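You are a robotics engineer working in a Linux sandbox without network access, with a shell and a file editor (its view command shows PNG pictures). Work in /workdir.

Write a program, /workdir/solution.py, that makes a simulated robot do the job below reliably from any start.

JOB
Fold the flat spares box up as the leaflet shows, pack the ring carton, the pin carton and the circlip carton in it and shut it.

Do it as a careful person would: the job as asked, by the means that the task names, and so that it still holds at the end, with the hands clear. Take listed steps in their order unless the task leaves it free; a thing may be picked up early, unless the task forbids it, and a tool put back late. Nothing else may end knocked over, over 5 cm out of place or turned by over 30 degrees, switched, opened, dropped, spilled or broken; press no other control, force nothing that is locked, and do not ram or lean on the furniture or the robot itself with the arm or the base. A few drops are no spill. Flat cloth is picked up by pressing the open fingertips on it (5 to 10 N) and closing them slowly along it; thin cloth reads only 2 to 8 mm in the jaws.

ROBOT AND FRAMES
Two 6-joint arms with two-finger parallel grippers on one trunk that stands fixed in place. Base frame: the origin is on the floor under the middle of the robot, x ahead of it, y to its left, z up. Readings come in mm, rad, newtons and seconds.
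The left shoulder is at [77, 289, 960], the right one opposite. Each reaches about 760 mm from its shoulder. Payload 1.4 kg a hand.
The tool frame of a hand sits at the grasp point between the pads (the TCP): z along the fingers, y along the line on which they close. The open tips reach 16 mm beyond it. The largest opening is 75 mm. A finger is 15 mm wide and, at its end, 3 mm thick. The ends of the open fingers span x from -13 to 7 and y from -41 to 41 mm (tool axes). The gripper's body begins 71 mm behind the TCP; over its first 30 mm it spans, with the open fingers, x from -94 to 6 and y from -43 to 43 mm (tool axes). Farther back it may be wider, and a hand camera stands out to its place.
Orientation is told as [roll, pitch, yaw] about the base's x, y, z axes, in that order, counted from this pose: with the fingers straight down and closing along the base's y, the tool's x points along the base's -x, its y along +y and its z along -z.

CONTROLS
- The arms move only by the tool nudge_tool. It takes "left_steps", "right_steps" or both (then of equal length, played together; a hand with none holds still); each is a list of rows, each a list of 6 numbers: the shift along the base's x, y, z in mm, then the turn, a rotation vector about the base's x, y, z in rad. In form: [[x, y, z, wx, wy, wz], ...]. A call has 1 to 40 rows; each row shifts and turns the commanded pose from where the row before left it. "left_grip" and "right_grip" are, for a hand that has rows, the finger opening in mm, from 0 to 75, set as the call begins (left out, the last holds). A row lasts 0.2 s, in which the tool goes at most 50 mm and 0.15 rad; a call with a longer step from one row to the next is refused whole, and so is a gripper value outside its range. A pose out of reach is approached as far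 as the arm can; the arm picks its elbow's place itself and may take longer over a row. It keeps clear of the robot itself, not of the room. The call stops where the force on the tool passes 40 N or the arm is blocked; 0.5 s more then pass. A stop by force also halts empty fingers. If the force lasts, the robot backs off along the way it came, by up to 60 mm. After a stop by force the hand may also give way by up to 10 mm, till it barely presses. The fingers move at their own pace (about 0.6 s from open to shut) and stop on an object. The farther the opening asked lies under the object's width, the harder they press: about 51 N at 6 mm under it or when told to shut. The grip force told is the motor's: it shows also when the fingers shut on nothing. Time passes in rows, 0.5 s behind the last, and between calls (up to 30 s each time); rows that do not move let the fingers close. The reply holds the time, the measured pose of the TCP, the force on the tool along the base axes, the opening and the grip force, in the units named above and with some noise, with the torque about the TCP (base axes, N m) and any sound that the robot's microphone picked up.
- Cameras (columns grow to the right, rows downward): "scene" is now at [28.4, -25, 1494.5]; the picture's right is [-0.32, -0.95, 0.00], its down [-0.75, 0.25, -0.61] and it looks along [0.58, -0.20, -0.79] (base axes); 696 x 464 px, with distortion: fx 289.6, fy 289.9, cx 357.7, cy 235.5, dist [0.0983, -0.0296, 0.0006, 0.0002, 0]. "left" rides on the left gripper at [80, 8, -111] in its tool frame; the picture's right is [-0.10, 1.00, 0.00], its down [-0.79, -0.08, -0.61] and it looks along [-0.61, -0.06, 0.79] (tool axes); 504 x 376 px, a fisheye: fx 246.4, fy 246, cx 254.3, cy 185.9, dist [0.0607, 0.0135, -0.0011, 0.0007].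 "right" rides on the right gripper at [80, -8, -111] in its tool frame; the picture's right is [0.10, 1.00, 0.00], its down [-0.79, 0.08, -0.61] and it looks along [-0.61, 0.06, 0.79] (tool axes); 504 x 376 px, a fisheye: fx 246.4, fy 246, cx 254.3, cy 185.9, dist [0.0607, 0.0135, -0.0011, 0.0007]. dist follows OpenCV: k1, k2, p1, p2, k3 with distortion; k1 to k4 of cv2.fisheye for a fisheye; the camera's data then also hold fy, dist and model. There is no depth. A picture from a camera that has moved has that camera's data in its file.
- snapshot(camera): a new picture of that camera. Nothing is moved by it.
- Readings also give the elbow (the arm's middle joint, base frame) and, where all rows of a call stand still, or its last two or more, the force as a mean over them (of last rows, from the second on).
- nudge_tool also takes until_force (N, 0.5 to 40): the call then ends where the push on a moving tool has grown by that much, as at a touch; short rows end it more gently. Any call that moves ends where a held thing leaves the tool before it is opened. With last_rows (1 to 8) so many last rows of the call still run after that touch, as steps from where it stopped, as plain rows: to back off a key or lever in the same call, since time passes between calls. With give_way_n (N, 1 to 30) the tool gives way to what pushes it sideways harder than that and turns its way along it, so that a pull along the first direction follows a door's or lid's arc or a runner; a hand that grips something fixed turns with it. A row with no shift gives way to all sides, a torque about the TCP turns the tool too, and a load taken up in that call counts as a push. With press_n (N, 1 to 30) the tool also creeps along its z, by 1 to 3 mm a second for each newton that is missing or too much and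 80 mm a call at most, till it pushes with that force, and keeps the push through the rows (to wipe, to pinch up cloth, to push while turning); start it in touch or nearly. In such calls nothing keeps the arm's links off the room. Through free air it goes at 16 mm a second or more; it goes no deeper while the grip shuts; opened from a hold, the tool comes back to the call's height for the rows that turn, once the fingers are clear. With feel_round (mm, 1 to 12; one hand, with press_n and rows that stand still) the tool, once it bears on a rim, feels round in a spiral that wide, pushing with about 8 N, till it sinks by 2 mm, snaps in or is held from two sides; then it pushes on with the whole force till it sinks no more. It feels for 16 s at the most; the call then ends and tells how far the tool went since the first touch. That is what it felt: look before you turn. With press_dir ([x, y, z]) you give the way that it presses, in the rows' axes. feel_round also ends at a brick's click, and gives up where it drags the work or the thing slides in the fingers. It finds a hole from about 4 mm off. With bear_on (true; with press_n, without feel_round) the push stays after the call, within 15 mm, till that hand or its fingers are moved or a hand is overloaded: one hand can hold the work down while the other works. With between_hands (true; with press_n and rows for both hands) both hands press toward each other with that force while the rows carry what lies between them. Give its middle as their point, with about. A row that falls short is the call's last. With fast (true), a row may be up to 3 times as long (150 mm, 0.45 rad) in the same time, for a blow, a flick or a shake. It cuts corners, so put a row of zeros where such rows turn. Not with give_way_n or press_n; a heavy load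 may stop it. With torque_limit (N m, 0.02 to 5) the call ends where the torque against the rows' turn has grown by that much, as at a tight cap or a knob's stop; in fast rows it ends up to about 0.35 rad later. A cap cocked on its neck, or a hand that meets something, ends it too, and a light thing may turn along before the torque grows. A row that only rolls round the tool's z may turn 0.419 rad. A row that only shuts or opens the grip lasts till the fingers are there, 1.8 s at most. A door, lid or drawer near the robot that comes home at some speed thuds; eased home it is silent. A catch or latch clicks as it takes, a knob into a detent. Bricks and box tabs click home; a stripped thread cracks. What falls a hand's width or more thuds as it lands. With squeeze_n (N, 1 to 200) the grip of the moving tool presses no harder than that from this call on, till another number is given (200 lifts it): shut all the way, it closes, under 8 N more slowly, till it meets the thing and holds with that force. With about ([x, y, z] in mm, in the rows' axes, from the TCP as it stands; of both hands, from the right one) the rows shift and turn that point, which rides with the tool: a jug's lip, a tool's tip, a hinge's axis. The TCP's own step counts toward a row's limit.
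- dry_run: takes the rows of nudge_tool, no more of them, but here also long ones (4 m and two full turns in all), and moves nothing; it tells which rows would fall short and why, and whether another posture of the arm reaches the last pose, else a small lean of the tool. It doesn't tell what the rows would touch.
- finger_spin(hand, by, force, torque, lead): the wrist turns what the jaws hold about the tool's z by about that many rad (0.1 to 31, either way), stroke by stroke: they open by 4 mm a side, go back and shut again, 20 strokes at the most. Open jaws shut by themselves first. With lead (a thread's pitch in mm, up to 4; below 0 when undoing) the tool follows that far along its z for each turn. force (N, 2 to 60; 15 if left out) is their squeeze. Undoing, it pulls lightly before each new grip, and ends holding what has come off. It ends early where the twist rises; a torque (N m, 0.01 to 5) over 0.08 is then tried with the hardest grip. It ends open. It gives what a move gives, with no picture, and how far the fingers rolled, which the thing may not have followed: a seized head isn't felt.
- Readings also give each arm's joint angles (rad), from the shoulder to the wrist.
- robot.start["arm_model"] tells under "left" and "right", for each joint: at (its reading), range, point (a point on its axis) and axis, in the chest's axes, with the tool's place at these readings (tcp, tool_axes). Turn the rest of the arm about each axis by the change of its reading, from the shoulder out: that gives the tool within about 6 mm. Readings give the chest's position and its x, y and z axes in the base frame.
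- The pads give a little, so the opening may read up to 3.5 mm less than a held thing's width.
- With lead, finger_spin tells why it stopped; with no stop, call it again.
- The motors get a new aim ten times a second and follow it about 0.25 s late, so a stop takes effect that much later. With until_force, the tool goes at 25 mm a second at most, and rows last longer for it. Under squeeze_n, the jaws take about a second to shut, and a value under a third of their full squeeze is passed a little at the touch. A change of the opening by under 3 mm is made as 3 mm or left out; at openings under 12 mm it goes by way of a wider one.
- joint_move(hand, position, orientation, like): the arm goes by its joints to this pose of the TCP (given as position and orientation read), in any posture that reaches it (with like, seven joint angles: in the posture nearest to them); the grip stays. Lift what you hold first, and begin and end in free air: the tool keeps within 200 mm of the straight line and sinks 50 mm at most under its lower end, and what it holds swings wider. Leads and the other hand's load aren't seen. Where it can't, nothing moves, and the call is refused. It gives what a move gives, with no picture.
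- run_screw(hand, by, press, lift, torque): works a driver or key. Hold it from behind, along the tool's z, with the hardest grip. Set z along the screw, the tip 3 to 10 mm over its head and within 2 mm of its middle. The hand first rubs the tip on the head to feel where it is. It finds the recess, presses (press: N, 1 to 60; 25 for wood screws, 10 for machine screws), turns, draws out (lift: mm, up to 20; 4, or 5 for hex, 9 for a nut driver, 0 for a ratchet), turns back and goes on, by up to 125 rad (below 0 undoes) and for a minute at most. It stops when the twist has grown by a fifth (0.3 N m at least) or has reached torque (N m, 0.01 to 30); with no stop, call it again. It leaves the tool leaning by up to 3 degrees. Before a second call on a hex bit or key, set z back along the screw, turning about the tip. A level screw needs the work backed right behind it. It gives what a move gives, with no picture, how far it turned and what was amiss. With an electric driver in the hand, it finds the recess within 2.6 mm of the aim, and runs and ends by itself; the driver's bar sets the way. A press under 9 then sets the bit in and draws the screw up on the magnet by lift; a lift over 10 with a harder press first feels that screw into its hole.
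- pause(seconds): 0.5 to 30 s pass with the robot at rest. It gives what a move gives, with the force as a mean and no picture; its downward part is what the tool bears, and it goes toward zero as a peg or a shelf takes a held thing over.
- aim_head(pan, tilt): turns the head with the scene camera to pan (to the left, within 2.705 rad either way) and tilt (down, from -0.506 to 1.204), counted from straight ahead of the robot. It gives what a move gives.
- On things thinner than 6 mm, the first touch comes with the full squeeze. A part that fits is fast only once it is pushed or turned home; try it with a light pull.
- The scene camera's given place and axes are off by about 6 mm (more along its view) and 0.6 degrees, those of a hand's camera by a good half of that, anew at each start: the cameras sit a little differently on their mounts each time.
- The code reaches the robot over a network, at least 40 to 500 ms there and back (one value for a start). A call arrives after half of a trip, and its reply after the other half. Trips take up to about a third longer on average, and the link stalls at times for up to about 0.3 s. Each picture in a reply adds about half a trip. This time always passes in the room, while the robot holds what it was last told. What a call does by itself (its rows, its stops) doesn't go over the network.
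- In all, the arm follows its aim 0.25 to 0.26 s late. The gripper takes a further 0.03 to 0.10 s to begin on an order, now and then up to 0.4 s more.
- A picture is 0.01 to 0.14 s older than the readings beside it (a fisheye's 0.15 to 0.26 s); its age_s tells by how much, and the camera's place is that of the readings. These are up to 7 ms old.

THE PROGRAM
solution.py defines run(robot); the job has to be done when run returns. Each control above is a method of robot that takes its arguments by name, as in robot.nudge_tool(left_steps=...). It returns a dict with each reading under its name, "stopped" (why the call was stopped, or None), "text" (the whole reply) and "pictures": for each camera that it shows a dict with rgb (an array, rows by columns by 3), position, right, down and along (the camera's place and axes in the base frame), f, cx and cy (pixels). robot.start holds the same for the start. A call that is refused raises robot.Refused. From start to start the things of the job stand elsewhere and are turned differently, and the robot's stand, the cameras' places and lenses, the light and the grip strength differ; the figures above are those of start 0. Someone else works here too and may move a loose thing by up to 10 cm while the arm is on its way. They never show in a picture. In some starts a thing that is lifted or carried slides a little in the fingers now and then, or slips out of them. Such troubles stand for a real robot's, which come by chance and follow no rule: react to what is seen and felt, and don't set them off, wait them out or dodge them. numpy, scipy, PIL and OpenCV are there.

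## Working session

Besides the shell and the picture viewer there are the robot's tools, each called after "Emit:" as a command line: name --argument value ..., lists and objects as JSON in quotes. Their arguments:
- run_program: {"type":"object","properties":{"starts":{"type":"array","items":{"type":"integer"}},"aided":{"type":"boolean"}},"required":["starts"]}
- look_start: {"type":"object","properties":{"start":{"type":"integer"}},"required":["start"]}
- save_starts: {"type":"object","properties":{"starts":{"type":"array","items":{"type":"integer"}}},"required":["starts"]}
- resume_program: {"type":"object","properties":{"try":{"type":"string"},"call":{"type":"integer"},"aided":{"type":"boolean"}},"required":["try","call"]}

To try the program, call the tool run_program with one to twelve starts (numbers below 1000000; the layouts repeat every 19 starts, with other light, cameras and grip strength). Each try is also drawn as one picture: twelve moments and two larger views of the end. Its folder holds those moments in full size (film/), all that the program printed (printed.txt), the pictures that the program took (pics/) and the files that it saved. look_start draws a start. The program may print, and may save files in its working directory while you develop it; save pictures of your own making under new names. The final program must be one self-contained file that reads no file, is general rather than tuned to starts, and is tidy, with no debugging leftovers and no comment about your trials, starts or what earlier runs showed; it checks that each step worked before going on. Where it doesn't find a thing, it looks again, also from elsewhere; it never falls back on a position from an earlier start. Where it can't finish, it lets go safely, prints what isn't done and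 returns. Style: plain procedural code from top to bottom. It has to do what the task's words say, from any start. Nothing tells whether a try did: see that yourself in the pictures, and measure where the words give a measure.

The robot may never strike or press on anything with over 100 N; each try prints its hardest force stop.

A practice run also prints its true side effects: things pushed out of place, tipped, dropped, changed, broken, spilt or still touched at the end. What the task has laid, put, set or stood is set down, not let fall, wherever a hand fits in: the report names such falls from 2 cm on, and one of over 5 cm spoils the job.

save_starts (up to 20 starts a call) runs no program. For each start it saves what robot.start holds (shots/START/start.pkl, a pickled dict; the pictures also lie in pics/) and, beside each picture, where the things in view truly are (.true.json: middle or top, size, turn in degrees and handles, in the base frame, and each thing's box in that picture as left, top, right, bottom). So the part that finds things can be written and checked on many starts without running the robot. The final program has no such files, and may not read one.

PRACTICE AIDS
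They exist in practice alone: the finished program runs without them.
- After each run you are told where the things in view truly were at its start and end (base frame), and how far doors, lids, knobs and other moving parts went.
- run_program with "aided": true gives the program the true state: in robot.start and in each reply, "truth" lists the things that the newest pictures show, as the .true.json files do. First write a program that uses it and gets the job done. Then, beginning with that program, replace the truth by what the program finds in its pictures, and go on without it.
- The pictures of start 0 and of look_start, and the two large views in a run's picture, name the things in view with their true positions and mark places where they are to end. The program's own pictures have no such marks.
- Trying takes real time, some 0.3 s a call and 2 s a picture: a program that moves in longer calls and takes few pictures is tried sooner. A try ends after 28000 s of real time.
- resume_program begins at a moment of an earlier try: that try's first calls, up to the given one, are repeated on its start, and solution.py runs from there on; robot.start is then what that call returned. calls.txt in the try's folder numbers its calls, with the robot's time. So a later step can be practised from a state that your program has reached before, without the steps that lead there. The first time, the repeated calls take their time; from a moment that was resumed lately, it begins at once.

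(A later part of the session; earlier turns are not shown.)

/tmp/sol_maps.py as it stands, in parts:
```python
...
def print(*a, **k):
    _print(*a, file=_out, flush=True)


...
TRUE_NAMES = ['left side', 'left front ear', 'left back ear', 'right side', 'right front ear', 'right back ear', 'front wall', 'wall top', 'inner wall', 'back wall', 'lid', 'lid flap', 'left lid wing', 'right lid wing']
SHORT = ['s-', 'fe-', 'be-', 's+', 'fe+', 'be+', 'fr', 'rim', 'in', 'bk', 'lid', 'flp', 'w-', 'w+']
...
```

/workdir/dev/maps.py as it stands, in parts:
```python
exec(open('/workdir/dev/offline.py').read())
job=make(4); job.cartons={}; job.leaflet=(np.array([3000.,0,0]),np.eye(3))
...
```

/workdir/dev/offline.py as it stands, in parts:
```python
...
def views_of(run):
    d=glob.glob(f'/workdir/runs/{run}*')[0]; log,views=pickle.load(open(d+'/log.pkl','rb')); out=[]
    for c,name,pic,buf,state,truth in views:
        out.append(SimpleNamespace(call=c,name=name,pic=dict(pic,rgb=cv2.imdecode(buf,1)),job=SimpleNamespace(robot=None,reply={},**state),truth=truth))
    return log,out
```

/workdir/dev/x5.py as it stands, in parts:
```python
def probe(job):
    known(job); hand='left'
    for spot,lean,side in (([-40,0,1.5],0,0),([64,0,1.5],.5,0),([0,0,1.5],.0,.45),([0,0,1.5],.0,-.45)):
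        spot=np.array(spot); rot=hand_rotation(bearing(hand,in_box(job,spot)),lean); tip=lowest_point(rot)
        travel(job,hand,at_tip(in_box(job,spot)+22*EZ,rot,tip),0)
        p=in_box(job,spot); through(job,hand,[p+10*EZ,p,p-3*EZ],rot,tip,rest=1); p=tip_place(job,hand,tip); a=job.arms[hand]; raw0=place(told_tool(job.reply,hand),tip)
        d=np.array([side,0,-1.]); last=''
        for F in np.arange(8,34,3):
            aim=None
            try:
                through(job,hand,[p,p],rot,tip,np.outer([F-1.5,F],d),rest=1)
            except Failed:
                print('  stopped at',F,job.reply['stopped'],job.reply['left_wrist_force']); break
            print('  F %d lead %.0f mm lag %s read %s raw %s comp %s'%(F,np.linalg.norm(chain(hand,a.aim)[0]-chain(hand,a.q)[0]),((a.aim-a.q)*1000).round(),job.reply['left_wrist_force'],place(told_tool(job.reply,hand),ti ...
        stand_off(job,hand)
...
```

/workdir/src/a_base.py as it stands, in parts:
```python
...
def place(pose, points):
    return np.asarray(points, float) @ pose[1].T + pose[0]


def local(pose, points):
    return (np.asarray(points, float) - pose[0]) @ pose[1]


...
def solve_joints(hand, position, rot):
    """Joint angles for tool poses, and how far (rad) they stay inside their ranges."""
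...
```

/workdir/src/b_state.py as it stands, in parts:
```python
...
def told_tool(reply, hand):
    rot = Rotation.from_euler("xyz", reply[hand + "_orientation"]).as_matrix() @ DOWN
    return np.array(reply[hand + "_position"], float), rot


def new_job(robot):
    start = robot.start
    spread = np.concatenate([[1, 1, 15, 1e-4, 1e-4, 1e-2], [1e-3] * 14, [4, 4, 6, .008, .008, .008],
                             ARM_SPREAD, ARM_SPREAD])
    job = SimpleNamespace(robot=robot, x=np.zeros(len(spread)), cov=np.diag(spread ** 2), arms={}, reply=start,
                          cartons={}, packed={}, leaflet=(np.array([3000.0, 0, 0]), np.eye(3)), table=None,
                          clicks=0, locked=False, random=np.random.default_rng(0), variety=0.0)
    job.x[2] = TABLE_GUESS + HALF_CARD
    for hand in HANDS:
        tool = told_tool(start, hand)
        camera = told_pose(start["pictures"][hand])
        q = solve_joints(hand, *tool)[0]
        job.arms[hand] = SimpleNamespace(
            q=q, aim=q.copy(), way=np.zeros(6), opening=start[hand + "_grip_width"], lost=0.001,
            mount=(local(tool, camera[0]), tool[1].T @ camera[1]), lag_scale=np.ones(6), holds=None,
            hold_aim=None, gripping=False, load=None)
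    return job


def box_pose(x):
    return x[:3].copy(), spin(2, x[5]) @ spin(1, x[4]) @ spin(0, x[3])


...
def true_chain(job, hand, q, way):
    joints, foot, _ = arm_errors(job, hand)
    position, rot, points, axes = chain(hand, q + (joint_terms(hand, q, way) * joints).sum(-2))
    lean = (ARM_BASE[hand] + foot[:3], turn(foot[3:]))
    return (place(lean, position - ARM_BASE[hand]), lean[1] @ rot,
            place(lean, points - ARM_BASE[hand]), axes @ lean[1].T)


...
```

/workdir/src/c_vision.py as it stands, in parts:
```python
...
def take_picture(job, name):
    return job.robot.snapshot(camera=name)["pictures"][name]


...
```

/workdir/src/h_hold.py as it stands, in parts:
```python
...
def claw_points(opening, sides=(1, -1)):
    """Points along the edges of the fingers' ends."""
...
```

Emit:
run_program --starts '[0,3,5,7,8,14]' --aided true

```text
start 0: the program ran to its end; ended at 1451 s after 625 calls; force stops 0; side effects: none; picture: runs/074_start0/film.png
truly, at the start (base frame, mm): flat spares box middle [484.0, 100.0, 741.0], turned -9.0 degrees; ring carton middle [482.0, -226.0, 749.0], turned -63.0 degrees; flat spares box inside top [484.0, 102.0, 743.0], turned -9.0 degrees; pin carton middle [589.0, -179.0, 750.0], turned -159.0 degrees; circlip carton middle [415.0, -128.0, 749.0], turned 177.0 degrees; flat spares box left side middle [365.0, 118.0, 741.0], turned to 0.0 degrees (shut 90.0, open 0.0); flat spares box left front ear middle [350.0, 22.0, 741.0], turned to -0.0 degrees (shut 90.0, open 0.0); flat spares box left back ear middle [379.0, 212.0, 741.0], turned to 0.0 degrees (shut 90.0, open 0.0); flat spares box inner wall middle [462.0, -48.0, 741.0], turned to -0.0 degrees (shut 90.0, open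 0.0); flat spares box wall top middle [466.0, -21.0, 741.0], turned to -0.0 degrees (shut 90.0, open 0.0); flat spares box front wall middle [470.0, 6.0, 741.0], turned to -0.0 degrees (shut 90.0, open 0.0); flat spares box back wall middle [498.0, 195.0, 741.0], turned to -0.0 degrees (shut 90.0, open 0.0); flat spares box left lid wing middle [403.0, 304.0, 741.0], turned to 0.0 degrees (shut 90.0, open 0.0); flat spares box lid middle [511.0, 285.0, 741.0], turned to -0.0 degrees (shut 90.0, open 0.0); flat spares box right front ear middle [589.0, -14.0, 741.0], turned to -0.0 degrees (shut 90.0, open 0.0); flat spares box right side middle [603.0, 82.0, 741.0], turned to 0.0 degrees (shut 90.0, open 0.0)
truly, at the end (base frame, mm): flat spares box inside top [448.0, 68.0, 743.0], turned 0.0 degrees; flat spares box left back ear middle [379.0, 135.0, 766.0], turned to 89.7 degrees (shut 90.0, open 0.0); flat spares box back wall middle [449.0, 139.0, 766.0], turned to 87.6 degrees (shut 90.0, open 0.0); flat spares box left lid wing middle [356.0, 72.0, 768.0], turned to 88.5 degrees (shut 90.0, open 0.0); flat spares box left side middle [352.0, 67.0, 766.0], turned to 89.7 degrees (shut 90.0, open 0.0); flat spares box lid middle [448.0, 74.0, 786.0], turned to 95.3 degrees (shut 90.0, open 0.0)
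truly, parts that move: flat spares box left side turns from 90 (shut) to 0 (open) degrees: 0 at the start, 0 to 149.8 on the way, 89.7 at the end; flat spares box left front ear turns from 90 (shut) to 0 (open) degrees: -0 at the start, -37.8 to 142.9 on the way, 89.6 at the end; flat spares box left back ear turns from 90 (shut) to 0 (open) degrees: 0 at the start, -37.7 to 153.8 on the way, 89.7 at the end; flat spares box inner wall turns from 90 (shut) to 0 (open) degrees: -0 at the start, -0 to 106.8 on the way, 97.2 at the end; flat spares box wall top turns from 90 (shut) to 0 (open) degrees: -0 at the start, -0 to 98.4 on the way, 81.9 at the end; flat spares box front wall turns from 90 (shut) to 0 (open) degrees: -0 at the start, -0 to 102.1 on the way, 89.5 at the end; flat spares box back wall turns from 90 (shut) to 0 (open) degrees: -0 at the start, -0.6 to 90.6 on the way, 87.6 at the end; flat spares box left lid wing turns from 90 (shut) to 0 (open) degrees: 0 at the start, -0.3 to 153.4 on the way, 88.5 at the end

start 3: the program ran to its end; ended at 251 s after 109 calls; force stops 0; side effects: kit box is still touched; picture: runs/074_start3/film.png
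truly, at the start (base frame, mm): flat spares box middle [465.0, 247.0, 741.0], turned -160.0 degrees; ring carton middle [431.0, -119.0, 749.0], turned -96.0 degrees; flat spares box inside top [466.0, 245.0, 743.0], turned -160.0 degrees; pin carton middle [531.0, -169.0, 750.0], turned 56.0 degrees; circlip carton middle [362.0, -14.0, 749.0], turned 164.0 degrees; flat spares box right side middle [352.0, 205.0, 741.0], turned to 0.0 degrees (shut 90.0, open 0.0); flat spares box right back ear middle [385.0, 116.0, 741.0], turned to 0.0 degrees (shut 90.0, open 0.0); flat spares box right front ear middle [318.0, 297.0, 741.0], turned to -0.0 degrees (shut 90.0, open 0.0); flat spares box right lid wing middle [427.0, 31.0, 741.0], turned to 0.0 degrees (shut 90.0, open 0.0); flat spares box back wall middle [498.0, 157.0, 741.0], turned to -0.0 degrees (shut 90.0, open 0.0); flat spares box front wall middle [432.0, 337.0, 741.0], turned to -0.0 degrees (shut 90.0, open 0.0); flat spares box wall top middle [422.0, 363.0, 741.0], turned to -0.0 degrees (shut 90.0, open 0.0); flat spares box lid middle [530.0, 72.0, 741.0], turned to 0.0 degrees (shut 90.0, open 0.0); flat spares box inner wall middle [413.0, 388.0, 741.0], turned to 0.0 degrees (shut 90.0, open 0.0); flat spares box left side middle [578.0, 289.0, 741.0], turned to 0.0 degrees (shut 90.0, open 0.0); flat spares box lid flap middle [560.0, -8.0, 741.0], turned to 0.0 degrees (shut 90.0, open 0.0)
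truly, at the end (base frame, mm): flat spares box middle [465.0, 246.0, 741.0], turned -160.0 degrees; ring carton middle [431.0, -119.0, 749.0], turned -96.0 degrees; flat spares box inside top [465.0, 245.0, 743.0], turned -160.0 degrees; pin carton middle [531.0, -169.0, 750.0], turned 56.0 degrees; circlip carton middle [362.0, -14.0, 749.0], turned 164.0 degrees; flat spares box right back ear middle [385.0, 115.0, 742.0], turned to 0.0 degrees (shut 90.0, open 0.0); flat spares box left side middle [578.0, 288.0, 741.0], turned to 0.0 degrees (shut 90.0, open 0.0); flat spares box back wall middle [498.0, 156.0, 741.0], turned to 0.0 degrees (shut 90.0, open 0.0); flat spares box right side middle [352.0, 204.0, 741.0], turned to 0.0 degrees (shut 90.0, open 0.0); flat spares box front wall middle [431.0, 336.0, 742.0], turned to -0.0 degrees (shut 90.0, open 0.0); flat spares box left back ear middle [611.0, 199.0, 741.0], turned to 0.0 degrees (shut 90.0, open 0.0); flat spares box left front ear middle [544.0, 380.0, 742.0], turned to -0.0 degrees (shut 90.0, open 0.0); flat spares box right lid wing middle [428.0, 30.0, 742.0], turned to 0.0 degrees (shut 90.0, open 0.0); flat spares box wall top middle [422.0, 362.0, 742.0], turned to -0.0 degrees (shut 90.0, open 0.0); flat spares box inner wall middle [412.0, 387.0, 742.0], turned to -0.0 degrees (shut 90.0, open 0.0); flat spares box right front ear middle [318.0, 295.0, 742.0], turned to 0.0 degrees (shut 90.0, open 0.0)
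truly, parts that move: flat spares box right side turns from 90 (shut) to 0 (open) degrees: 0 at the start, 0 to 5.9 on the way, 0 at the end; flat spares box right back ear turns from 90 (shut) to 0 (open) degrees: 0 at the start, 0 to 0 on the way, 0 at the end; flat spares box right front ear turns from 90 (shut) to 0 (open) degrees: -0 at the start, -0 to -0 on the way, 0 at the end; flat spares box right lid wing turns from 90 (shut) to 0 (open) degrees: 0 at the start, 0 to 0 on the way, 0 at the end; flat spares box back wall turns from 90 (shut) to 0 (open) degrees: -0 at the start, -0 to -0 on the way, 0 at the end; flat spares box front wall turns from 90 (shut) to 0 (open) degrees: -0 at the start, -0 to -0 on the way, -0 at the end; flat spares box wall top turns from 90 (shut) to 0 (open) degrees: -0 at the start, -0 to -0 on the way, -0 at the end; flat spares box lid turns from 90 (shut) to 0 (open) degrees: 0 at the start, 0 to 0 on the way, -0 at the end

start 5: the program ran to its end; ended at 948 s after 432 calls; force stops 0; side effects: none; picture: runs/074_start5/film.png
truly, at the start (base frame, mm): flat spares box middle [367.0, 73.0, 741.0], turned 40.0 degrees; ring carton middle [548.0, -103.0, 749.0], turned 148.0 degrees; flat spares box inside top [366.0, 74.0, 743.0], turned 40.0 degrees; pin carton middle [608.0, 44.0, 750.0], turned 177.0 degrees; circlip carton middle [419.0, -175.0, 749.0], turned 180.0 degrees; flat spares box left front ear middle [338.0, -79.0, 741.0], turned to -0.0 degrees (shut 90.0, open 0.0); flat spares box back wall middle [306.0, 146.0, 741.0], turned to -0.0 degrees (shut 90.0, open 0.0); flat spares box left side middle [275.0, -5.0, 741.0], turned to 0.0 degrees (shut 90.0, open 0.0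); flat spares box left back ear middle [214.0, 68.0, 741.0], turned to 0.0 degrees (shut 90.0, open 0.0); flat spares box lid middle [247.0, 215.0, 741.0], turned to 0.0 degrees (shut 90.0, open 0.0); flat spares box front wall middle [429.0, 0.0, 741.0], turned to -0.0 degrees (shut 90.0, open 0.0); flat spares box wall top middle [447.0, -21.0, 741.0], turned to -0.0 degrees (shut 90.0, open 0.0); flat spares box right back ear middle [398.0, 223.0, 741.0], turned to 0.0 degrees (shut 90.0, open 0.0); flat spares box inner wall middle [464.0, -42.0, 741.0], turned to 0.0 degrees (shut 90.0, open 0.0); flat spares box left lid wing middle [161.0, 147.0, 741.0], turned to 0.0 degrees (shut 90.0, open 0.0); flat spares box right side middle [460.0, 151.0, 741.0], turned to 0.0 degrees (shut 90.0, open 0.0)
truly, at the end (base frame, mm): flat spares box middle [389.0, 11.0, 742.0], turned 17.0 degrees; ring carton middle [550.0, -153.0, 749.0], turned -165.0 degrees; flat spares box inside top [389.0, 12.0, 743.0], turned 17.0 degrees; pin carton middle [590.0, -64.0, 750.0], turned -146.0 degrees; circlip carton middle [414.0, -193.0, 749.0], turned -179.0 degrees; leaflet middle [443.0, 395.0, 873.0], turned -34.0 degrees; flat spares box lid flap middle [309.0, 271.0, 742.0], turned to -0.7 degrees (shut 90.0, open 0.0); flat spares box lid middle [334.0, 189.0, 742.0], turned to 0.2 degrees (shut 90.0, open 0.0); flat spares box right lid wing middle [439.0, 224.0, 742.0], turned to 1.4 degrees (shut 90.0, open 0.0); flat spares box left lid wing middle [228.0, 159.0, 742.0], turned to 0.0 degrees (shut 90.0, open 0.0); flat spares box inner wall middle [433.0, -132.0, 753.0], turned to -0.1 degrees (shut 90.0, open 0.0); flat spares box left front ear middle [342.0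, -85.0, 770.0], turned to 70.8 degrees (shut 90.0, open 0.0); flat spares box right back ear middle [441.0, 108.0, 771.0], turned to 69.3 degrees (shut 90.0, open 0.0); flat spares box back wall middle [361.0, 102.0, 742.0], turned to -0.0 degrees (shut 90.0, open 0.0); flat spares box wall top middle [425.0, -106.0, 749.0], turned to 0.1 degrees (shut 90.0, open 0.0); flat spares box left back ear middle [298.0, 55.0, 770.0], turned to 88.2 degrees (shut 90.0, open 0.0)
truly, parts that move: flat spares box left front ear turns from 90 (shut) to 0 (open) degrees: -0 at the start, -5.9 to 123.5 on the way, 70.8 at the end; flat spares box back wall turns from 90 (shut) to 0 (open) degrees: -0 at the start, -0.5 to 2.6 on the way, -0 at the end; flat spares box left side turns from 90 (shut) to 0 (open) degrees: 0 at the start, 0 to 137.4 on the way, 80.4 at the end; flat spares box left back ear turns from 90 (shut) to 0 (open) degrees: 0 at the start, -5.9 to 152.4 on the way, 88.2 at the end; flat spares box lid turns from 90 (shut) to 0 (open) degrees: 0 at the start, -0.3 to 0.3 on the way, 0.2 at the end; flat spares box front wall turns from 90 (shut) to 0 (open) degrees: -0 at the start, -6.4 to 55.5 on the way, 8.2 at the end; flat spares box wall top turns from 90 (shut) to 0 (open) degrees: -0 at the start, -0.6 to 12.4 on the way, 0.1 at the end; flat spares box right back ear turns from 90 (shut) to 0 (open) degrees: 0 at the start, -2.9 to 121.6 on the way, 69.3 at the end

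start 7: the program ran to its end; ended at 253 s after 109 calls; force stops 0; side effects: kit box is still touched; picture: runs/074_start7/film.png
truly, at the start (base frame, mm): flat spares box middle [509.0, 208.0, 741.0], turned 13.0 degrees; ring carton middle [574.0, -42.0, 749.0], turned 146.0 degrees; flat spares box inside top [509.0, 209.0, 743.0], turned 13.0 degrees; pin carton middle [499.0, -83.0, 750.0], turned 90.0 degrees; circlip carton middle [517.0, -164.0, 749.0], turned 143.0 degrees; flat spares box left side middle [392.0, 181.0, 741.0], turned to 0.0 degrees (shut 90.0, open 0.0); flat spares box left front ear middle [414.0, 86.0, 741.0], turned to -0.0 degrees (shut 90.0, open 0.0); flat spares box left back ear middle [371.0, 274.0, 741.0], turned to 0.0 degrees (shut 90.0, open 0.0); flat spares box front wall middle [531.0, 114.0, 741.0], turned to -0.0 degrees (shut 90.0, open 0.0); flat spares box back wall middle [488.0, 301.0, 741.0], turned to -0.0 degrees (shut 90.0, open 0.0); flat spares box wall top middle [537.0, 88.0, 741.0], turned to -0.0 degrees (shut 90.0, open 0.0); flat spares box left lid wing middle [360.0, 368.0, 741.0], turned to 0.0 degrees (shut 90.0, open 0.0); flat spares box inner wall middle [543.0, 62.0, 741.0], turned to 0.0 degrees (shut 90.0, open 0.0); flat spares box lid middle [468.0, 389.0, 741.0], turned to 0.0 degrees (shut 90.0, open 0.0); flat spares box right side middle [627.0, 235.0, 741.0], turned to 0.0 degrees (shut 90.0, open 0.0); flat spares box right front ear middle [649.0, 140.0, 741.0], turned to -0.0 degrees (shut 90.0, open 0.0)
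truly, at the end (base frame, mm): flat spares box middle [510.0, 207.0, 741.0], turned 13.0 degrees; ring carton middle [574.0, -42.0, 749.0], turned 146.0 degrees; flat spares box inside top [509.0, 209.0, 743.0], turned 13.0 degrees; pin carton middle [499.0, -83.0, 750.0], turned 90.0 degrees; circlip carton middle [517.0, -164.0, 749.0], turned 143.0 degrees; flat spares box left front ear middle [415.0, 85.0, 742.0], turned to 0.0 degrees (shut 90.0, open 0.0); flat spares box left side middle [392.0, 180.0, 741.0], turned to 0.0 degrees (shut 90.0, open 0.0); flat spares box right side middle [627.0, 235.0, 742.0], turned to 0.0 degrees (shut 90.0, open 0.0); flat spares box back wall middle [488.0, 301.0, 741.0], turned to 0.0 degrees (shut 90.0, open 0.0); flat spares box front wall middle [532.0, 114.0, 742.0], turned to 0.0 degrees (shut 90.0, open 0.0); flat spares box wall top middle [538.0, 87.0, 742.0], turned to -0.0 degrees (shut 90.0, open 0.0); flat spares box right back ear middle [606.0, 327.0, 742.0], turned to 0.0 degrees (shut 90.0, open 0.0); flat spares box right front ear middle [649.0, 140.0, 742.0], turned to -0.0 degrees (shut 90.0, open 0.0); flat spares box inner wall middle [544.0, 61.0, 742.0], turned to -0.0 degrees (shut 90.0, open 0.0); flat spares box left back ear middle [371.0, 273.0, 742.0], turned to 0.0 degrees (shut 90.0, open 0.0); flat spares box lid middle [468.0, 389.0, 741.0], turned to -0.0 degrees (shut 90.0, open 0.0)
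truly, parts that move: flat spares box left side turns from 90 (shut) to 0 (open) degrees: 0 at the start, 0 to 0.9 on the way, 0 at the end; flat spares box left front ear turns from 90 (shut) to 0 (open) degrees: -0 at the start, -0 to -0 on the way, 0 at the end; flat spares box left back ear turns from 90 (shut) to 0 (open) degrees: 0 at the start, 0 to 0 on the way, 0 at the end; flat spares box front wall turns from 90 (shut) to 0 (open) degrees: -0 at the start, -0 to -0 on the way, 0 at the end; flat spares box back wall turns from 90 (shut) to 0 (open) degrees: -0 at the start, -0 to -0 on the way, 0 at the end; flat spares box wall top turns from 90 (shut) to 0 (open) degrees: -0 at the start, -0 to -0 on the way, -0 at the end; flat spares box left lid wing turns from 90 (shut) to 0 (open) degrees: 0 at the start, 0 to 0 on the way, 0 at the end; flat spares box inner wall turns from 90 (shut) to 0 (open) degrees: 0 at the start, 0 to 0 on the way, -0 at the end

start 8: the program ran to its end; ended at 1198 s after 637 calls; force stops 0; side effects: none; picture: runs/074_start8/film.png
truly, at the start (base frame, mm): flat spares box middle [317.0, 106.0, 741.0], turned -22.0 degrees; ring carton middle [224.0, -187.0, 749.0], turned -103.0 degrees; flat spares box inside top [318.0, 108.0, 743.0], turned -22.0 degrees; pin carton middle [206.0, -80.0, 750.0], turned -97.0 degrees; circlip carton middle [395.0, -174.0, 749.0], turned -171.0 degrees; flat spares box front wall middle [282.0, 17.0, 741.0], turned to -0.0 degrees (shut 90.0, open 0.0); flat spares box right front ear middle [394.0, -28.0, 741.0], turned to -0.0 degrees (shut 90.0, open 0.0); flat spares box left side middle [205.0, 151.0, 741.0], turned to 0.0 degrees (shut 90.0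, open 0.0); flat spares box inner wall middle [262.0, -33.0, 741.0], turned to -0.0 degrees (shut 90.0, open 0.0); flat spares box wall top middle [272.0, -8.0, 741.0], turned to -0.0 degrees (shut 90.0, open 0.0); flat spares box left front ear middle [170.0, 60.0, 741.0], turned to -0.0 degrees (shut 90.0, open 0.0); flat spares box back wall middle [353.0, 195.0, 741.0], turned to -0.0 degrees (shut 90.0, open 0.0); flat spares box left back ear middle [240.0, 239.0, 741.0], turned to 0.0 degrees (shut 90.0, open 0.0); flat spares box right side middle [430.0, 62.0, 741.0], turned to 0.0 degrees (shut 90.0, open 0.0); flat spares box right back ear middle [464.0, 151.0, 741.0], turned to 0.0 degrees (shut 90.0, open 0.0); flat spares box lid middle [386.0, 280.0, 741.0], turned to -0.0 degrees (shut 90.0, open 0.0)
truly, at the end (base frame, mm): flat spares box middle [410.0, -18.0, 741.0], turned 1.0 degrees; ring carton middle [364.0, -15.0, 752.0], turned -89.0 degrees; flat spares box inside top [410.0, -17.0, 743.0], turned 1.0 degrees; pin carton middle [206.0, -80.0, 750.0], turned -97.0 degrees; circlip carton middle [395.0, -174.0, 749.0], turned -171.0 degrees; flat spares box lid flap middle [408.0, 217.0, 839.0], turned to 56.5 degrees (shut 90.0, open 0.0); flat spares box left lid wing middle [316.0, 151.0, 804.0], turned to 89.4 degrees (shut 90.0, open 0.0); flat spares box lid middle [408.0, 158.0, 787.0], turned to 13.0 degrees (shut 90.0, open 0.0); flat spares box right lid wing middle [501.0, 153.0, 804.0], turned to 89.2 degrees (shut 90.0, open 0.0); flat spares box wall top middle [411.0, -87.0, 790.0], turned to 80.5 degrees (shut 90.0, open 0.0); flat spares box front wall middle [411.0, -90.0, 766.0], turned to 89.5 degrees (shut 90.0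, open 0.0); flat spares box inner wall middle [411.0, -83.0, 767.0], turned to 98.6 degrees (shut 90.0, open 0.0); leaflet middle [634.0, 200.0, 873.0], turned -90.0 degrees; flat spares box left back ear middle [340.0, 49.0, 766.0], turned to 89.6 degrees (shut 90.0, open 0.0); flat spares box back wall middle [409.0, 77.0, 748.0], turned to 16.1 degrees (shut 90.0, open 0.0)
truly, parts that move: flat spares box front wall turns from 90 (shut) to 0 (open) degrees: -0 at the start, -0 to 98 on the way, 89.5 at the end; flat spares box right front ear turns from 90 (shut) to 0 (open) degrees: -0 at the start, -7.4 to 134.3 on the way, 89.6 at the end; flat spares box left side turns from 90 (shut) to 0 (open) degrees: 0 at the start, 0 to 137.9 on the way, 88.8 at the end; flat spares box inner wall turns from 90 (shut) to 0 (open) degrees: -0 at the start, -0.3 to 108.9 on the way, 98.6 at the end; flat spares box wall top turns from 90 (shut) to 0 (open) degrees: -0 at the start, -0.5 to 98.4 on the way, 80.5 at the end; flat spares box left front ear turns from 90 (shut) to 0 (open) degrees: -0 at the start, -6.9 to 134.1 on the way, 89.6 at the end; flat spares box back wall turns from 90 (shut) to 0 (open) degrees: -0 at the start, -0.1 to 90.5 on the way, 16.1 at the end; flat spares box left back ear turns from 90 (shut) to 0 (open) degrees: 0 at the start, -6.9 to 153.6 on the way, 89.6 at the end

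start 14: the program ran to its end; ended at 244 s after 119 calls; force stops 0; side effects: kit box is still touched; picture: runs/074_start14/film.png
truly, at the start (base frame, mm): flat spares box middle [301.0, 43.0, 741.0], turned 7.0 degrees; ring carton middle [238.0, -277.0, 749.0], turned -94.0 degrees; flat spares box inside top [301.0, 45.0, 743.0], turned 7.0 degrees; pin carton middle [200.0, -173.0, 750.0], turned 138.0 degrees; circlip carton middle [333.0, -280.0, 749.0], turned -172.0 degrees; flat spares box left side middle [181.0, 29.0, 741.0], turned to 0.0 degrees (shut 90.0, open 0.0); flat spares box back wall middle [290.0, 138.0, 741.0], turned to -0.0 degrees (shut 90.0, open 0.0); flat spares box front wall middle [312.0, -52.0, 741.0], turned to -0.0 degrees (shut 90.0, open 0.0); flat spares box wall top middle [315.0, -79.0, 741.0], turned to -0.0 degrees (shut 90.0, open 0.0); flat spares box left back ear middle [170.0, 124.0, 741.0], turned to 0.0 degrees (shut 90.0, open 0.0); flat spares box left front ear middle [192.0, -68.0, 741.0], turned to -0.0 degrees (shut 90.0, open 0.0); flat spares box right side middle [421.0, 57.0, 741.0], turned to 0.0 degrees (shut 90.0, open 0.0); flat spares box inner wall middle [318.0, -106.0, 741.0], turned to -0.0 degrees (shut 90.0, open 0.0); flat spares box right back ear middle [410.0, 151.0, 741.0], turned to 0.0 degrees (shut 90.0, open 0.0); flat spares box right front ear middle [432.0, -40.0, 741.0], turned to -0.0 degrees (shut 90.0, open 0.0); flat spares box lid middle [280.0, 228.0, 741.0], turned to -0.0 degrees (shut 90.0, open 0.0)
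truly, at the end (base frame, mm): flat spares box middle [300.0, 45.0, 741.0], turned 6.0 degrees; ring carton middle [238.0, -277.0, 749.0], turned -94.0 degrees; flat spares box inside top [300.0, 46.0, 743.0], turned 6.0 degrees; pin carton middle [200.0, -173.0, 750.0], turned 138.0 degrees; flat spares box right side middle [420.0, 58.0, 741.0], turned to -0.0 degrees (shut 90.0, open 0.0); flat spares box front wall middle [311.0, -51.0, 742.0], turned to 0.0 degrees (shut 90.0, open 0.0); flat spares box left side middle [180.0, 31.0, 742.0], turned to 0.0 degrees (shut 90.0, open 0.0); flat spares box right back ear middle [409.0, 153.0, 742.0], turned to 0.1 degrees (shut 90.0, open 0.0); flat spares box wall top middle [314.0, -78.0, 742.0], turned to -0.0 degrees (shut 90.0, open 0.0); flat spares box left front ear middle [191.0, -66.0, 742.0], turned to -0.0 degrees (shut 90.0, open 0.0); flat spares box back wall middle [289.0, 140.0, 742.0], turned to 0.0 degrees (shut 90.0, open 0.0); flat spares box right front ear middle [431.0, -39.0, 742.0], turned to 0.1 degrees (shut 90.0, open 0.0); flat spares box inner wall middle [317.0, -105.0, 742.0], turned to 0.0 degrees (shut 90.0, open 0.0); flat spares box left back ear middle [169.0, 126.0, 742.0], turned to 0.0 degrees (shut 90.0, open 0.0); flat spares box right lid wing middle [388.0, 245.0, 742.0], turned to 0.0 degrees (shut 90.0, open 0.0); leaflet middle [611.0, 130.0, 873.0], turned -87.0 degrees
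truly, parts that move: flat spares box left side turns from 90 (shut) to 0 (open) degrees: 0 at the start, 0 to 0 on the way, 0 at the end; flat spares box back wall turns from 90 (shut) to 0 (open) degrees: -0 at the start, -0 to -0 on the way, 0 at the end; flat spares box front wall turns from 90 (shut) to 0 (open) degrees: -0 at the start, -0 to -0 on the way, 0 at the end; flat spares box wall top turns from 90 (shut) to 0 (open) degrees: -0 at the start, -0 to -0 on the way, -0 at the end; flat spares box left back ear turns from 90 (shut) to 0 (open) degrees: 0 at the start, 0 to 0 on the way, 0 at the end; flat spares box left front ear turns from 90 (shut) to 0 (open) degrees: -0 at the start, -0 to -0 on the way, -0 at the end; flat spares box right side turns from 90 (shut) to 0 (open) degrees: 0 at the start, 0 to 0 on the way, -0 at the end; flat spares box inner wall turns from 90 (shut) to 0 (open) degrees: -0 at the start, -0 to -0 on the way, 0 at the end
```

```bash
cd /workdir; ./p "" 150 '!!|---|slide|MISS|File|Error'
```

```text
== 074_start0
--- survey at call 0, clock 0
--- raise_sides at call 32, clock 73
  69 r 82/104 82/100 56/59 box 482 101 y-9 (-6 +2 +1) s- 77/74 fe- -21/0MISS be- -23/0MISS
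  69 >> slide l at [-103.2  -30.    24. ] from [476. 103.  -8.] to [440.  90.   7.]
  73 l 82/99 box 482 101 y-9 (-6 +2 +1) fe- -21/0MISS be- -23/0MISS
  81 l 87/108 box 442 86 y6 (-3 +1 +1) s- 87/81 fe- -21/0MISS be- -23/0MISS
  86 l 86/98 box 442 86 y6 (-5 -1 +1) fe- -21/0MISS be- -23/0MISS
  99 l 78/91 61/74 59/82 box 442 86 y6 (-5 +1 +1) fe- -21/0MISS be- -23/0MISS s+ 16
 101 l 77/91 box 442 86 y6 (-6 +1 +1) fe- -21/0MISS be- -23/0MISS
 112 l 85/92 52/65 68/87 box 442 86 y6 (-6 +2 +1) fe- -21/0MISS be- -23/0MISS s+ 46/43
 118 r 68/69 box 443 85 y6 (-6 +3 +1) fe- -21/0MISS be- -23/0MISS
 134 r 81/84 78/108 123/163 box 443 85 y6 (-6 +2 +1) fe- -21/0MISS be- -23/0MISS s+ 82/79 fe+ -1 be+ -1
--- fold_ears at call 134, clock 316
 140 r 91/104 box 442 85 y6 (-4 +3 +1) fe- -21/0MISS be- -23/0MISS
 152 r 75/76 38/46 61/72 box 442 85 y6 (-5 +3 +1) s- 74/78 fe- 32 be- -23/0MISS
 158 r 52/65 box 442 85 y6 (-5 +3 +1) fe- 36 be- -23/0MISS
 168 r 49/50 47/54 65/66 box 442 86 y6 (-5 +3 +1) fe- 80/86 be- -23/0MISS
 168 >> slide l at [-101.2  -30.    24. ] from [437.  89.   7.] to [470.  75. -15.]
 172 l 75/79 box 442 86 y6 (-6 +2 +1) be- -23/0MISS
 180 l 84/86 box 471 72 y-16 (-4 +4 +1) s- 87/84 be- -23/0MISS
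 184 r 76/79 box 471 72 y-16 (-5 +5 +1) be- -23/0MISS
 196 r 69/77 86/99 101/116 box 471 72 y-16 (-5 +4 +1) be- -23/0MISS fe+ 76/81
 202 l 83/107 box 471 72 y-16 (-5 +3 +1) be- -18/0MISS
 250 >> slide l at [-100.1  -30.    24. ] from [465.  75. -15.] to [440.  90.   8.]
--- raise_front at call 283, clock 693
--- lock_front at call 321, clock 776
--- square_back_ears at call 368, clock 887
--- raise_back at call 384, clock 923
--- fold_wings at call 418, clock 1003
 418 >> slide l at [-50. -68.  24.] from [436.  91.   7.] to [470.  90.  45.]
--- pack_cartons at call 485, clock 1175
 511 >> slide l at [-50. -68.  24.] from [475.  97.  45.] to [440.  60.  -0.]
--- shut_box at call 571, clock 1348
 617 !! the box does not look as it should 
--- end at call 625, clock 1449
== 074_start14
--- survey at call 0, clock 0
--- raise_sides at call 49, clock 96
 119 !! a side wall does not stand up 
  File "solution.py", line 2896, in run
  File "solution.py", line 2090, in raise_sides
--- fail at call 119, clock 242
== 074_start3
--- survey at call 0, clock 0
--- raise_sides at call 32, clock 66
  40 !! the right hand was stopped at the box  s+ 4
  56 !! the right hand was stopped at the box  s+ 6
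  72 !! the right hand was stopped at the box 
  88 !! the right hand was stopped at the box  s+ 5
 109 !! a side wall does not stand up 
  File "solution.py", line 2896, in run
  File "solution.py", line 2090, in raise_sides
--- fail at call 109, clock 250
== 074_start5
--- survey at call 0, clock 0
--- raise_sides at call 29, clock 58
--- fold_ears at call 123, clock 236
 158 >> slide l at [ 99.8 -30.   24. ] from [377.  74.  40.] to [380.   0. 142.]
--- raise_front at call 237, clock 522
--- lock_front at call 276, clock 604
 276 >> slide l at [-101.2    0.    24. ] from [417.  40. 131.] to [395.   0.  15.]
 288 !! the box did not follow the hand  s- 92 fr 0
 320 !! the inner wall was not caught  fr 5
 354 !! the inner wall was not caught  fr 6
 370 r 74/79 79/87 120/125 box 391 10 y17 (+7 +1 +1) fr 8 rim 0/16MISS in -0/-14MISS
 388 !! the inner wall was not caught  fr 4
 404 r 82/84 113/115 131/135 box 390 10 y17 (+6 +1 +1) fr 8 rim 0/12MISS in -0/-12
 422 !! the inner wall was not caught  fr 4
 432 !! the inner wall's tabs have not clicked home 
  File "solution.py", line 2896, in run
  File "solution.py", line 2263, in lock_front
--- fail at call 432, clock 947
== 074_start7
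--- survey at call 0, clock 0
--- raise_sides at call 32, clock 68
  40 !! the right hand was stopped at the box 
  56 !! the right hand was stopped at the box 
  72 !! the right hand was stopped at the box 
  88 !! the right hand was stopped at the box 
 109 !! a side wall does not stand up 
  File "solution.py", line 2896, in run
  File "solution.py", line 2090, in raise_sides
--- fail at call 109, clock 251
== 074_start8
--- survey at call 0, clock 0
--- raise_sides at call 36, clock 66
  95 >> slide l at [101.5  30.   24. ] from [315. 104. -22.] to [410.  45.   7.]
--- fold_ears at call 220, clock 405
 263 >> slide l at [-100.5  -30.    24. ] from [407.  41.   7.] to [380.  45.  15.]
--- raise_front at call 307, clock 591
--- lock_front at call 376, clock 708
--- square_back_ears at call 420, clock 785
 435 >> slide l at [-50. -68.  24.] from [375.  46.  15.] to [410.  45.   8.]
--- raise_back at call 462, clock 884
--- fold_wings at call 492, clock 943
 492 >> slide r at [-50. -68.  24.] from [408.  41.   8.] to [410.   0.  22.]
--- pack_cartons at call 564, clock 1086
 564 >> slide r at [-50. -68.  24.] from [418.  -6.  22.] to [410. -15.   0.]
 599 !! the hands cannot get at the box 
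 605 !! the hands cannot get at the box 
 609 !! the hands cannot get at the box 
 613 !! the hands cannot get at the box 
 617 !! the hands cannot get at the box 
 621 !! the hands cannot get at the box 
 625 !! the hands cannot get at the box 
 629 !! the hands cannot get at the box 
 633 !! the hands cannot get at the box 
 637 !! the pin carton is not in the box 
  File "solution.py", line 2896, in run
  File "solution.py", line 2616, in pack_cartons
--- fail at call 637, clock 1198
```

```bash
cd /workdir; ./p 074_start3 200 | head -14; ./p 074_start7 200 | head -14;  ./p 074_start14 200 | head -24; ./p 074_start0 170 | sed -n 3,22p
```

```text
== 074_start3
--- survey at call 0, clock 0
--- raise_sides at call 32, clock 66
  32 >> lift side+: r 1.4/1.9 at [145.   0.] z [ -8. -59. -80.] hold [-32.   0.] [ 22.  42. -88.] var 0.0 1s
  36 r 92/94 box 465 247 y-160 (-4 +2 +0)
   [40] stopped in row 4 (right hand): the arm was blocked (hand on something outside); the commanded pose is now the measured one
  40 !! the right hand was stopped at the box  s+ 4
  48 A 268/271 box 465 247 y-160 (-5 +2 +0) s+ 1/4
  48 >> lift side+: r 1.8/2.6 at [145.   0.] z [ -8. -59. -80.] hold [-32.   0.] [  5.  51. -86.] var 0.7 1s
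  52 r 89/92 box 465 247 y-160 (-4 +3 +0)
   [56] stopped in row 5 (right hand): the arm was blocked (hand on something outside); the commanded pose is now the measured one
  56 !! the right hand was stopped at the box  s+ 6
  64 A 269/271 box 465 247 y-160 (-5 +1 +0) s+ 1/4
  64 >> lift side+: r 2.2/2.8 at [145.   0.] z [ -8. -59. -80.] hold [-32.   0.] [ 22.  42. -88.] var 1.4 1s
== 074_start7
--- survey at call 0, clock 0
--- raise_sides at call 32, clock 68
  32 >> lift side-: r 1.0/1.8 at [-145.    0.] z [  8.  59. -80.] hold [32. 20.] [ -2. -51. -86.] var 0.0 1s
  36 r 119/121 box 509 208 y13 (+9 -0 -0)
   [40] stopped in row 4 (right hand): the arm was blocked (hand on something outside); the commanded pose is now the measured one
  40 !! the right hand was stopped at the box 
  48 A 267/271 box 509 208 y13 (+8 -0 -0)
  48 >> lift side-: r 0.9/2.3 at [-145.  -45.] z [  9.  45. -89.] hold [  0. -20.] [ -2. -51. -86.] var 0.7 1s
  52 r 104/112 box 509 208 y13 (+9 -1 -0)
   [56] stopped in row 4 (right hand): the arm was blocked (hand on something outside); the commanded pose is now the measured one
  56 !! the right hand was stopped at the box 
  64 A 267/271 box 510 208 y13 (+7 -1 -0)
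  64 >> lift side-: r 2.0/3.0 at [-145.    0.] z [  8.  59. -80.] hold [32. 20.] [ -2. -51. -86.] var 1.4 1s
== 074_start14
--- survey at call 0, clock 0
  14 A 175/175 box 301 43 y7 (-2 +0 -0)
  35 A 172/172 box 301 43 y7 (-2 +0 +0)
--- raise_sides at call 49, clock 96
  49 >> lift side+: r 1.2/2.1 at [145. -45.] z [-17.  43. -89.] hold [  0. -20.] [ 31.  -1. -95.] var 0.0 1s
  53 r 53/53 box 301 43 y7 (-2 +1 -0)
       pushed 100% 7.9 N 
  62 r 53/57 72/74 22/29 box 301 43 y7 (-3 +0 +0)
  62 >> lift side+: r 1.4/2.5 at [145. -45.] z [-17.  43. -89.] hold [-32. -20.] [ 20.  14. -97.] var 0.7 1s
  67 r 55/55 box 301 43 y7 (-2 +1 +0)
       pushed 100% 8.4 N 
  76 r 64/69 93/94 5/14 box 301 43 y6 (-2 -0 +1)
  76 >> lift side+: r 1.5/3.0 at [145. -45.] z [-22.  42. -88.] hold [-32. -20.] [ -8. -30. -95.] var 1.4 1s
  81 r 63/63 box 301 43 y6 (-1 +0 +1)
       pushed 100% 9.0 N 
  90 r 67/69 85/87 42/42 box 300 43 y6 (-1 +1 +1)
  90 >> lift side+: l 1.9/3.6 at [145.   0.] z [-17. -43. -89.] hold [ 32. -20.] [ -1.  68. -74.] var 2.1 1s
  96 l 107/114 box 301 45 y7 (-3 -1 +0)
       pushed 100% 9.4 N 
 105 l 128/139 104/104 103/112 box 301 45 y7 (-3 +1 +0)
 105 >> lift side+: l 1.6/2.9 at [145.   0.] z [-13. -14. -98.] hold [-32. -20.] [ 26.  29. -92.] var 2.8 1s
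 110 l 104/104 box 300 44 y6 (-2 +2 +1)
       pushed 100% 9.4 N 
--- raise_sides at call 32, clock 73
  32 >> lift side-: r 1.0/2.5 at [-145.    0.] z [  8.  59. -80.] hold [ 0. 20.] [  4. -51. -86.] var 0.0 1s
  36 r 114/115 box 484 100 y-9 (-6 +3 +1)
       pushed 100% 9.3 N  s- 39
  51 r 95/99 82/84 38/44 box 484 100 y-8 (-7 +2 -0) s- 49
  51 >> stroke side-: r 0.1/0.9 at [-145.  -45.] z [ 23.  24. -94.] hold [ 0. 20.] [0. 0. 0.] var 0.0 2s
  54 r 101/107 box 484 100 y-8 (-6 +2 +0)
       pushed 100% 5.7 N  s- 88 fe- -24 be- -24
  69 r 82/104 82/100 56/59 box 482 101 y-9 (-6 +2 +1) s- 77/74 fe- -21/0MISS be- -23/0MISS
  69 >> slide l at [-103.2  -30.    24. ] from [476. 103.  -8.] to [440.  90.   7.]
  73 l 82/99 box 482 101 y-9 (-6 +2 +1) fe- -21/0MISS be- -23/0MISS
  81 l 87/108 box 442 86 y6 (-3 +1 +1) s- 87/81 fe- -21/0MISS be- -23/0MISS
  81 >> lift side+: l 0.9/2.8 at [145.   0.] z [ -8. -59. -80.] hold [-32. -20.] [ 31.  -7. -95.] var 0.0 1s
  86 l 86/98 box 442 86 y6 (-5 -1 +1) fe- -21/0MISS be- -23/0MISS
       pushed 98% 8.3 N  s+ 36
  99 l 78/91 61/74 59/82 box 442 86 y6 (-5 +1 +1) fe- -21/0MISS be- -23/0MISS s+ 16
  99 >> lift side+: l 0.9/2.1 at [145.   0.] z [ -8. -59. -80.] hold [-32. -20.] [0. 0. 0.] var 0.0 0s
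 101 l 77/91 box 442 86 y6 (-6 +1 +1) fe- -21/0MISS be- -23/0MISS
       pushed 100% 3.4 N  s+ 84
 112 l 85/92 52/65 68/87 box 442 86 y6 (-6 +2 +1) fe- -21/0MISS be- -23/0MISS s+ 46/43
```

```bash
cd /workdir; cat > dev/trace.py <<'E'
"""trace.py RUN FIRST LAST HAND: the lowest points of both fingers in the box frame after each call"""
exec(open('/workdir/dev/offline.py').read())
log,V=views_of(sys.argv[1]); a,b,hand=int(sys.argv[2]),int(sys.argv[3]),sys.argv[4]
def state_at(c):
    later=[v for v in V if v.call>c]; return later[0].job if later else V[-1].job
for c,name,kw,r in log:
    if not a<=c<=b or name=='snapshot': continue
    job=state_at(c); B=box_pose(job.x); q=solve_joints(hand,*told_tool(r,hand))[0]
    p,R=true_chain(job,hand,q,0.)[:2]; w=r[hand+'_grip_width']; s=''
    for side in (1,-1):
        pts=local(B,place((p,R),claw_points(w,[side]))); s+=' %s'%pts[pts[:,2].argmin()]
        if w<5: break
    t={SHORT[TRUE_NAMES.index(x['name'][16:])]:round(x['now']) for x in r.get('truth',[]) or [] if x['name'][16:] in TRUE_NAMES and abs(x.get('now',0))>1.5}
    t={k:v for k,v in t.items() if len(sys.argv)<6 or k in sys.argv[5].split(',')}
    print(c,len(kw.get(hand+'_steps',[])),s,'w%.0f'%w,'F',(B[1].T@r[hand+'_wrist_force']).round(),t,'z0 %.1f'%job.x[2],(r['stopped'] or '')[:20])
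E
python3 dev/trace.py 074_start7 34 41 right; python3 dev/trace.py 074_start14 52 60 right;  python3 dev/trace.py 074_start0 35 66 right;  python3 dev/trace.py 073 82 90 right
```

```text
34 0  [-316.2 -495.7  278. ] [-355.  -562.8  279.2] w75 F [ 3. -0.  2.] {} z0 745.3 
35 28  [-158.5    1.3   14.1] [-81.4   2.   21.6] w75 F [-11.  -7.   1.] {} z0 745.3 
37 6  [-152.9    0.1   -1.9] [-75.8   0.2   6.2] w75 F [-1. -0.  4.] {} z0 745.0 
38 2  [-152.8   -0.1   -2.2] [-75.7  -0.3   5.7] w75 F [-2. -2.  5.] {} z0 745.0 
39 10  [-139.5   -3.7   -1.4] [-62.6  -4.6   7.8] w75 F [-18.  -7.   2.] {} z0 745.0 
40 4  [-143.2   -3.4    5. ] [-66.1  -2.9  13.2] w75 F [-4. -4.  1.] {} z0 745.0 stopped in row 4 (ri
41 4  [-141.1  -13.    48.9] [-64.2 -13.   58.2] w75 F [11.  8. -1.] {} z0 745.0 
52 22  [154.2 -46.9  16.6] [ 78.5 -61.2  24.6] w75 F [-9. -3.  3.] {} z0 743.2 
54 6  [151.9 -49.1  -1.1] [ 76.1 -61.8   8.1] w75 F [-1. -2.  5.] {} z0 743.0 
55 2  [151.9 -47.2  -1.4] [ 76.3 -61.1   7.2] w75 F [-10.  -5.   7.] {} z0 743.0 
56 10  [142.6 -47.4  -0.9] [ 67.  -61.4   8.1] w75 F [9. 0. 0.] {} z0 743.0 
57 4  [ 92.7 -46.6   3.5] [ 20.3 -61.8  26.1] w75 F [ 7.  1. -3.] {} z0 743.0 
58 0  [ 86.  -46.7   3.5] [ 14.1 -62.1  27.9] w75 F [ 7.  0. -2.] {} z0 743.0 
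59 6  [156.3 -49.3  45.1] [ 80.5 -62.9  52.7] w75 F [-2.  0. -3.] {} z0 743.0 
35 25  [-159.1   -2.9   16.1] [-82.   -2.3  23.1] w75 F [-5. -7.  2.] {} z0 743.9 
37 6  [-150.9   -2.    -4.8] [-73.9  -2.4   3.6] w75 F [1. 1. 4.] {} z0 742.5 
38 2  [-153.1    0.    -5.6] [-76.1  -0.4   2.6] w75 F [-4. -7.  4.] {} z0 742.5 
39 2  [-153.3    0.4   -6. ] [-76.3   0.1   2.2] w75 F [-4. -9.  6.] {} z0 742.5 
40 10  [-140.3   -3.    -6. ] [-63.5  -4.    3.1] w75 F [-13.  -7.   3.] {} z0 742.5 
41 4  [-138.7   -2.5    1.7] [-61.8  -3.3  10.9] w75 F [-9. -0. -6.] {'s-': 8} z0 742.5 
42 4  [-138.1   -2.8    4.7] [-61.2  -3.6  13.8] w75 F [-10.  -0.  -6.] {'s-': 11} z0 742.5 
43 4  [-137.4   -2.8    7. ] [-60.5  -3.4  16.2] w75 F [-10.   1.  -6.] {'s-': 14} z0 742.5 
44 4  [-135.9   -3.    11.3] [-59.1  -3.7  20.5] w75 F [-11.   0.  -6.] {'s-': 19} z0 742.5 
45 4  [-133.5   -3.    17. ] [-56.6  -3.9  26.2] w75 F [-12.  -1.  -5.] {'s-': 27} z0 742.5 
46 4  [-128.3   -3.1   25.4] [-51.4  -4.5  34.6] w75 F [-11.  -4.  -2.] {'s-': 39} z0 742.5 
47 0  [-93.1  -1.5  39.1] [-17.6  -6.8  55.1] w75 F [-5. -0. -2.] {'s-': 93} z0 742.5 
48 7  [-148.6   -0.9   40.9] [-71.8  -2.1  50.6] w75 F [ 0. -1. -3.] {'s-': 49} z0 742.5 
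52 40  [-152.2  -59.4   63.6] w0 F [0. 1. 3.] {'s-': 49} z0 742.0 
53 3  [-151.9  -47.4   46.3] w0 F [-3. -7.  2.] {'s-': 49} z0 742.0 
55 5  [-139.9  -46.6   20.2] w0 F [-3. -7.  2.] {'s-': 49} z0 742.3 
56 4  [-116.9  -44.9   33.1] w0 F [-4. -3. -3.] {'s-': 76} z0 742.3 
57 4  [-106.3  -45.9   35.5] w0 F [-8. -8.  2.] {'s-': 92} z0 742.3 
58 4  [-93.1 -45.   35.8] w0 F [-8. -7.  3.] {'s-': 112} z0 742.3 
59 4  [-76.3 -42.2  33.4] w0 F [-6. -6.  1.] {'s-': 133} z0 742.3 
60 4  [-70.  -43.1  31.9] w0 F [-11.  -8.   6.] {'fe-': -6, 's-': 138, 'be-': -6} z0 742.3 
61 4  [-66.8 -43.5  29. ] w0 F [-13.  -8.   8.] {'fe-': -17, 's-': 143, 'be-': -17} z0 742.3 
62 4  [-65.  -43.7  26.6] w0 F [-13.  -9.   9.] {'fe-': -26, 's-': 146, 'be-': -26} z0 742.3 
63 4  [-63.  -43.8  24.2] w0 F [-16.  -8.  10.] {'fe-': -38, 's-': 150, 'be-': -38} z0 742.3 
64 4  [-25.7 -60.2  16.7] w0 F [-5. -7.  3.] {'fe-': -24, 's-': 88, 'be-': -24} z0 742.3 
65 0  [-24.3 -58.1  18.2] w0 F [-4. -5.  2.] {'fe-': -24, 's-': 87, 'be-': -24} z0 742.3 
66 13  [-127.7  -41.5   59.7] w0 F [ 0. -1. -4.] {'fe-': -21, 's-': 77, 'be-': -23} z0 742.3 
82 24  [-157.   -48.6   17.3] [-80.  -48.7  24.6] w75 F [1. 0. 4.] {'s+': 80} z0 741.2 
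84 6  [-154.4  -46.7   -4.9] [-77.4 -47.4   3.1] w75 F [0. 0. 3.] {'s+': 80} z0 741.9 
85 2  [-154.4  -46.8   -6.7] [-77.4 -47.5   1.3] w75 F [-3. -8.  5.] {'s+': 80} z0 741.9 
86 2  [-153.7  -45.5   -7.1] [-76.7 -46.6   0.9] w75 F [-3. -7.  8.] {'s+': 80} z0 741.9 
87 10  [-137.4  -49.2   -7.9] [-60.7 -51.5   2.3] w75 F [-11.  -6.   2.] {'s+': 80} z0 741.9 
88 4  [-135.4  -48.9    1.4] [-58.5 -50.2  10.4] w75 F [-9.  0. -7.] {'s-': 10, 's+': 80} z0 741.9 
89 4  [-134.3  -49.9    5.8] [-57.4 -51.3  14.8] w75 F [-10.  -0.  -6.] {'s-': 15, 's+': 80} z0 741.9 
90 4  [-132.4  -50.9   10.3] [-55.6 -52.5  19.3] w75 F [-10.   0.  -6.] {'s-': 21, 's+': 80} z0 741.9 
```

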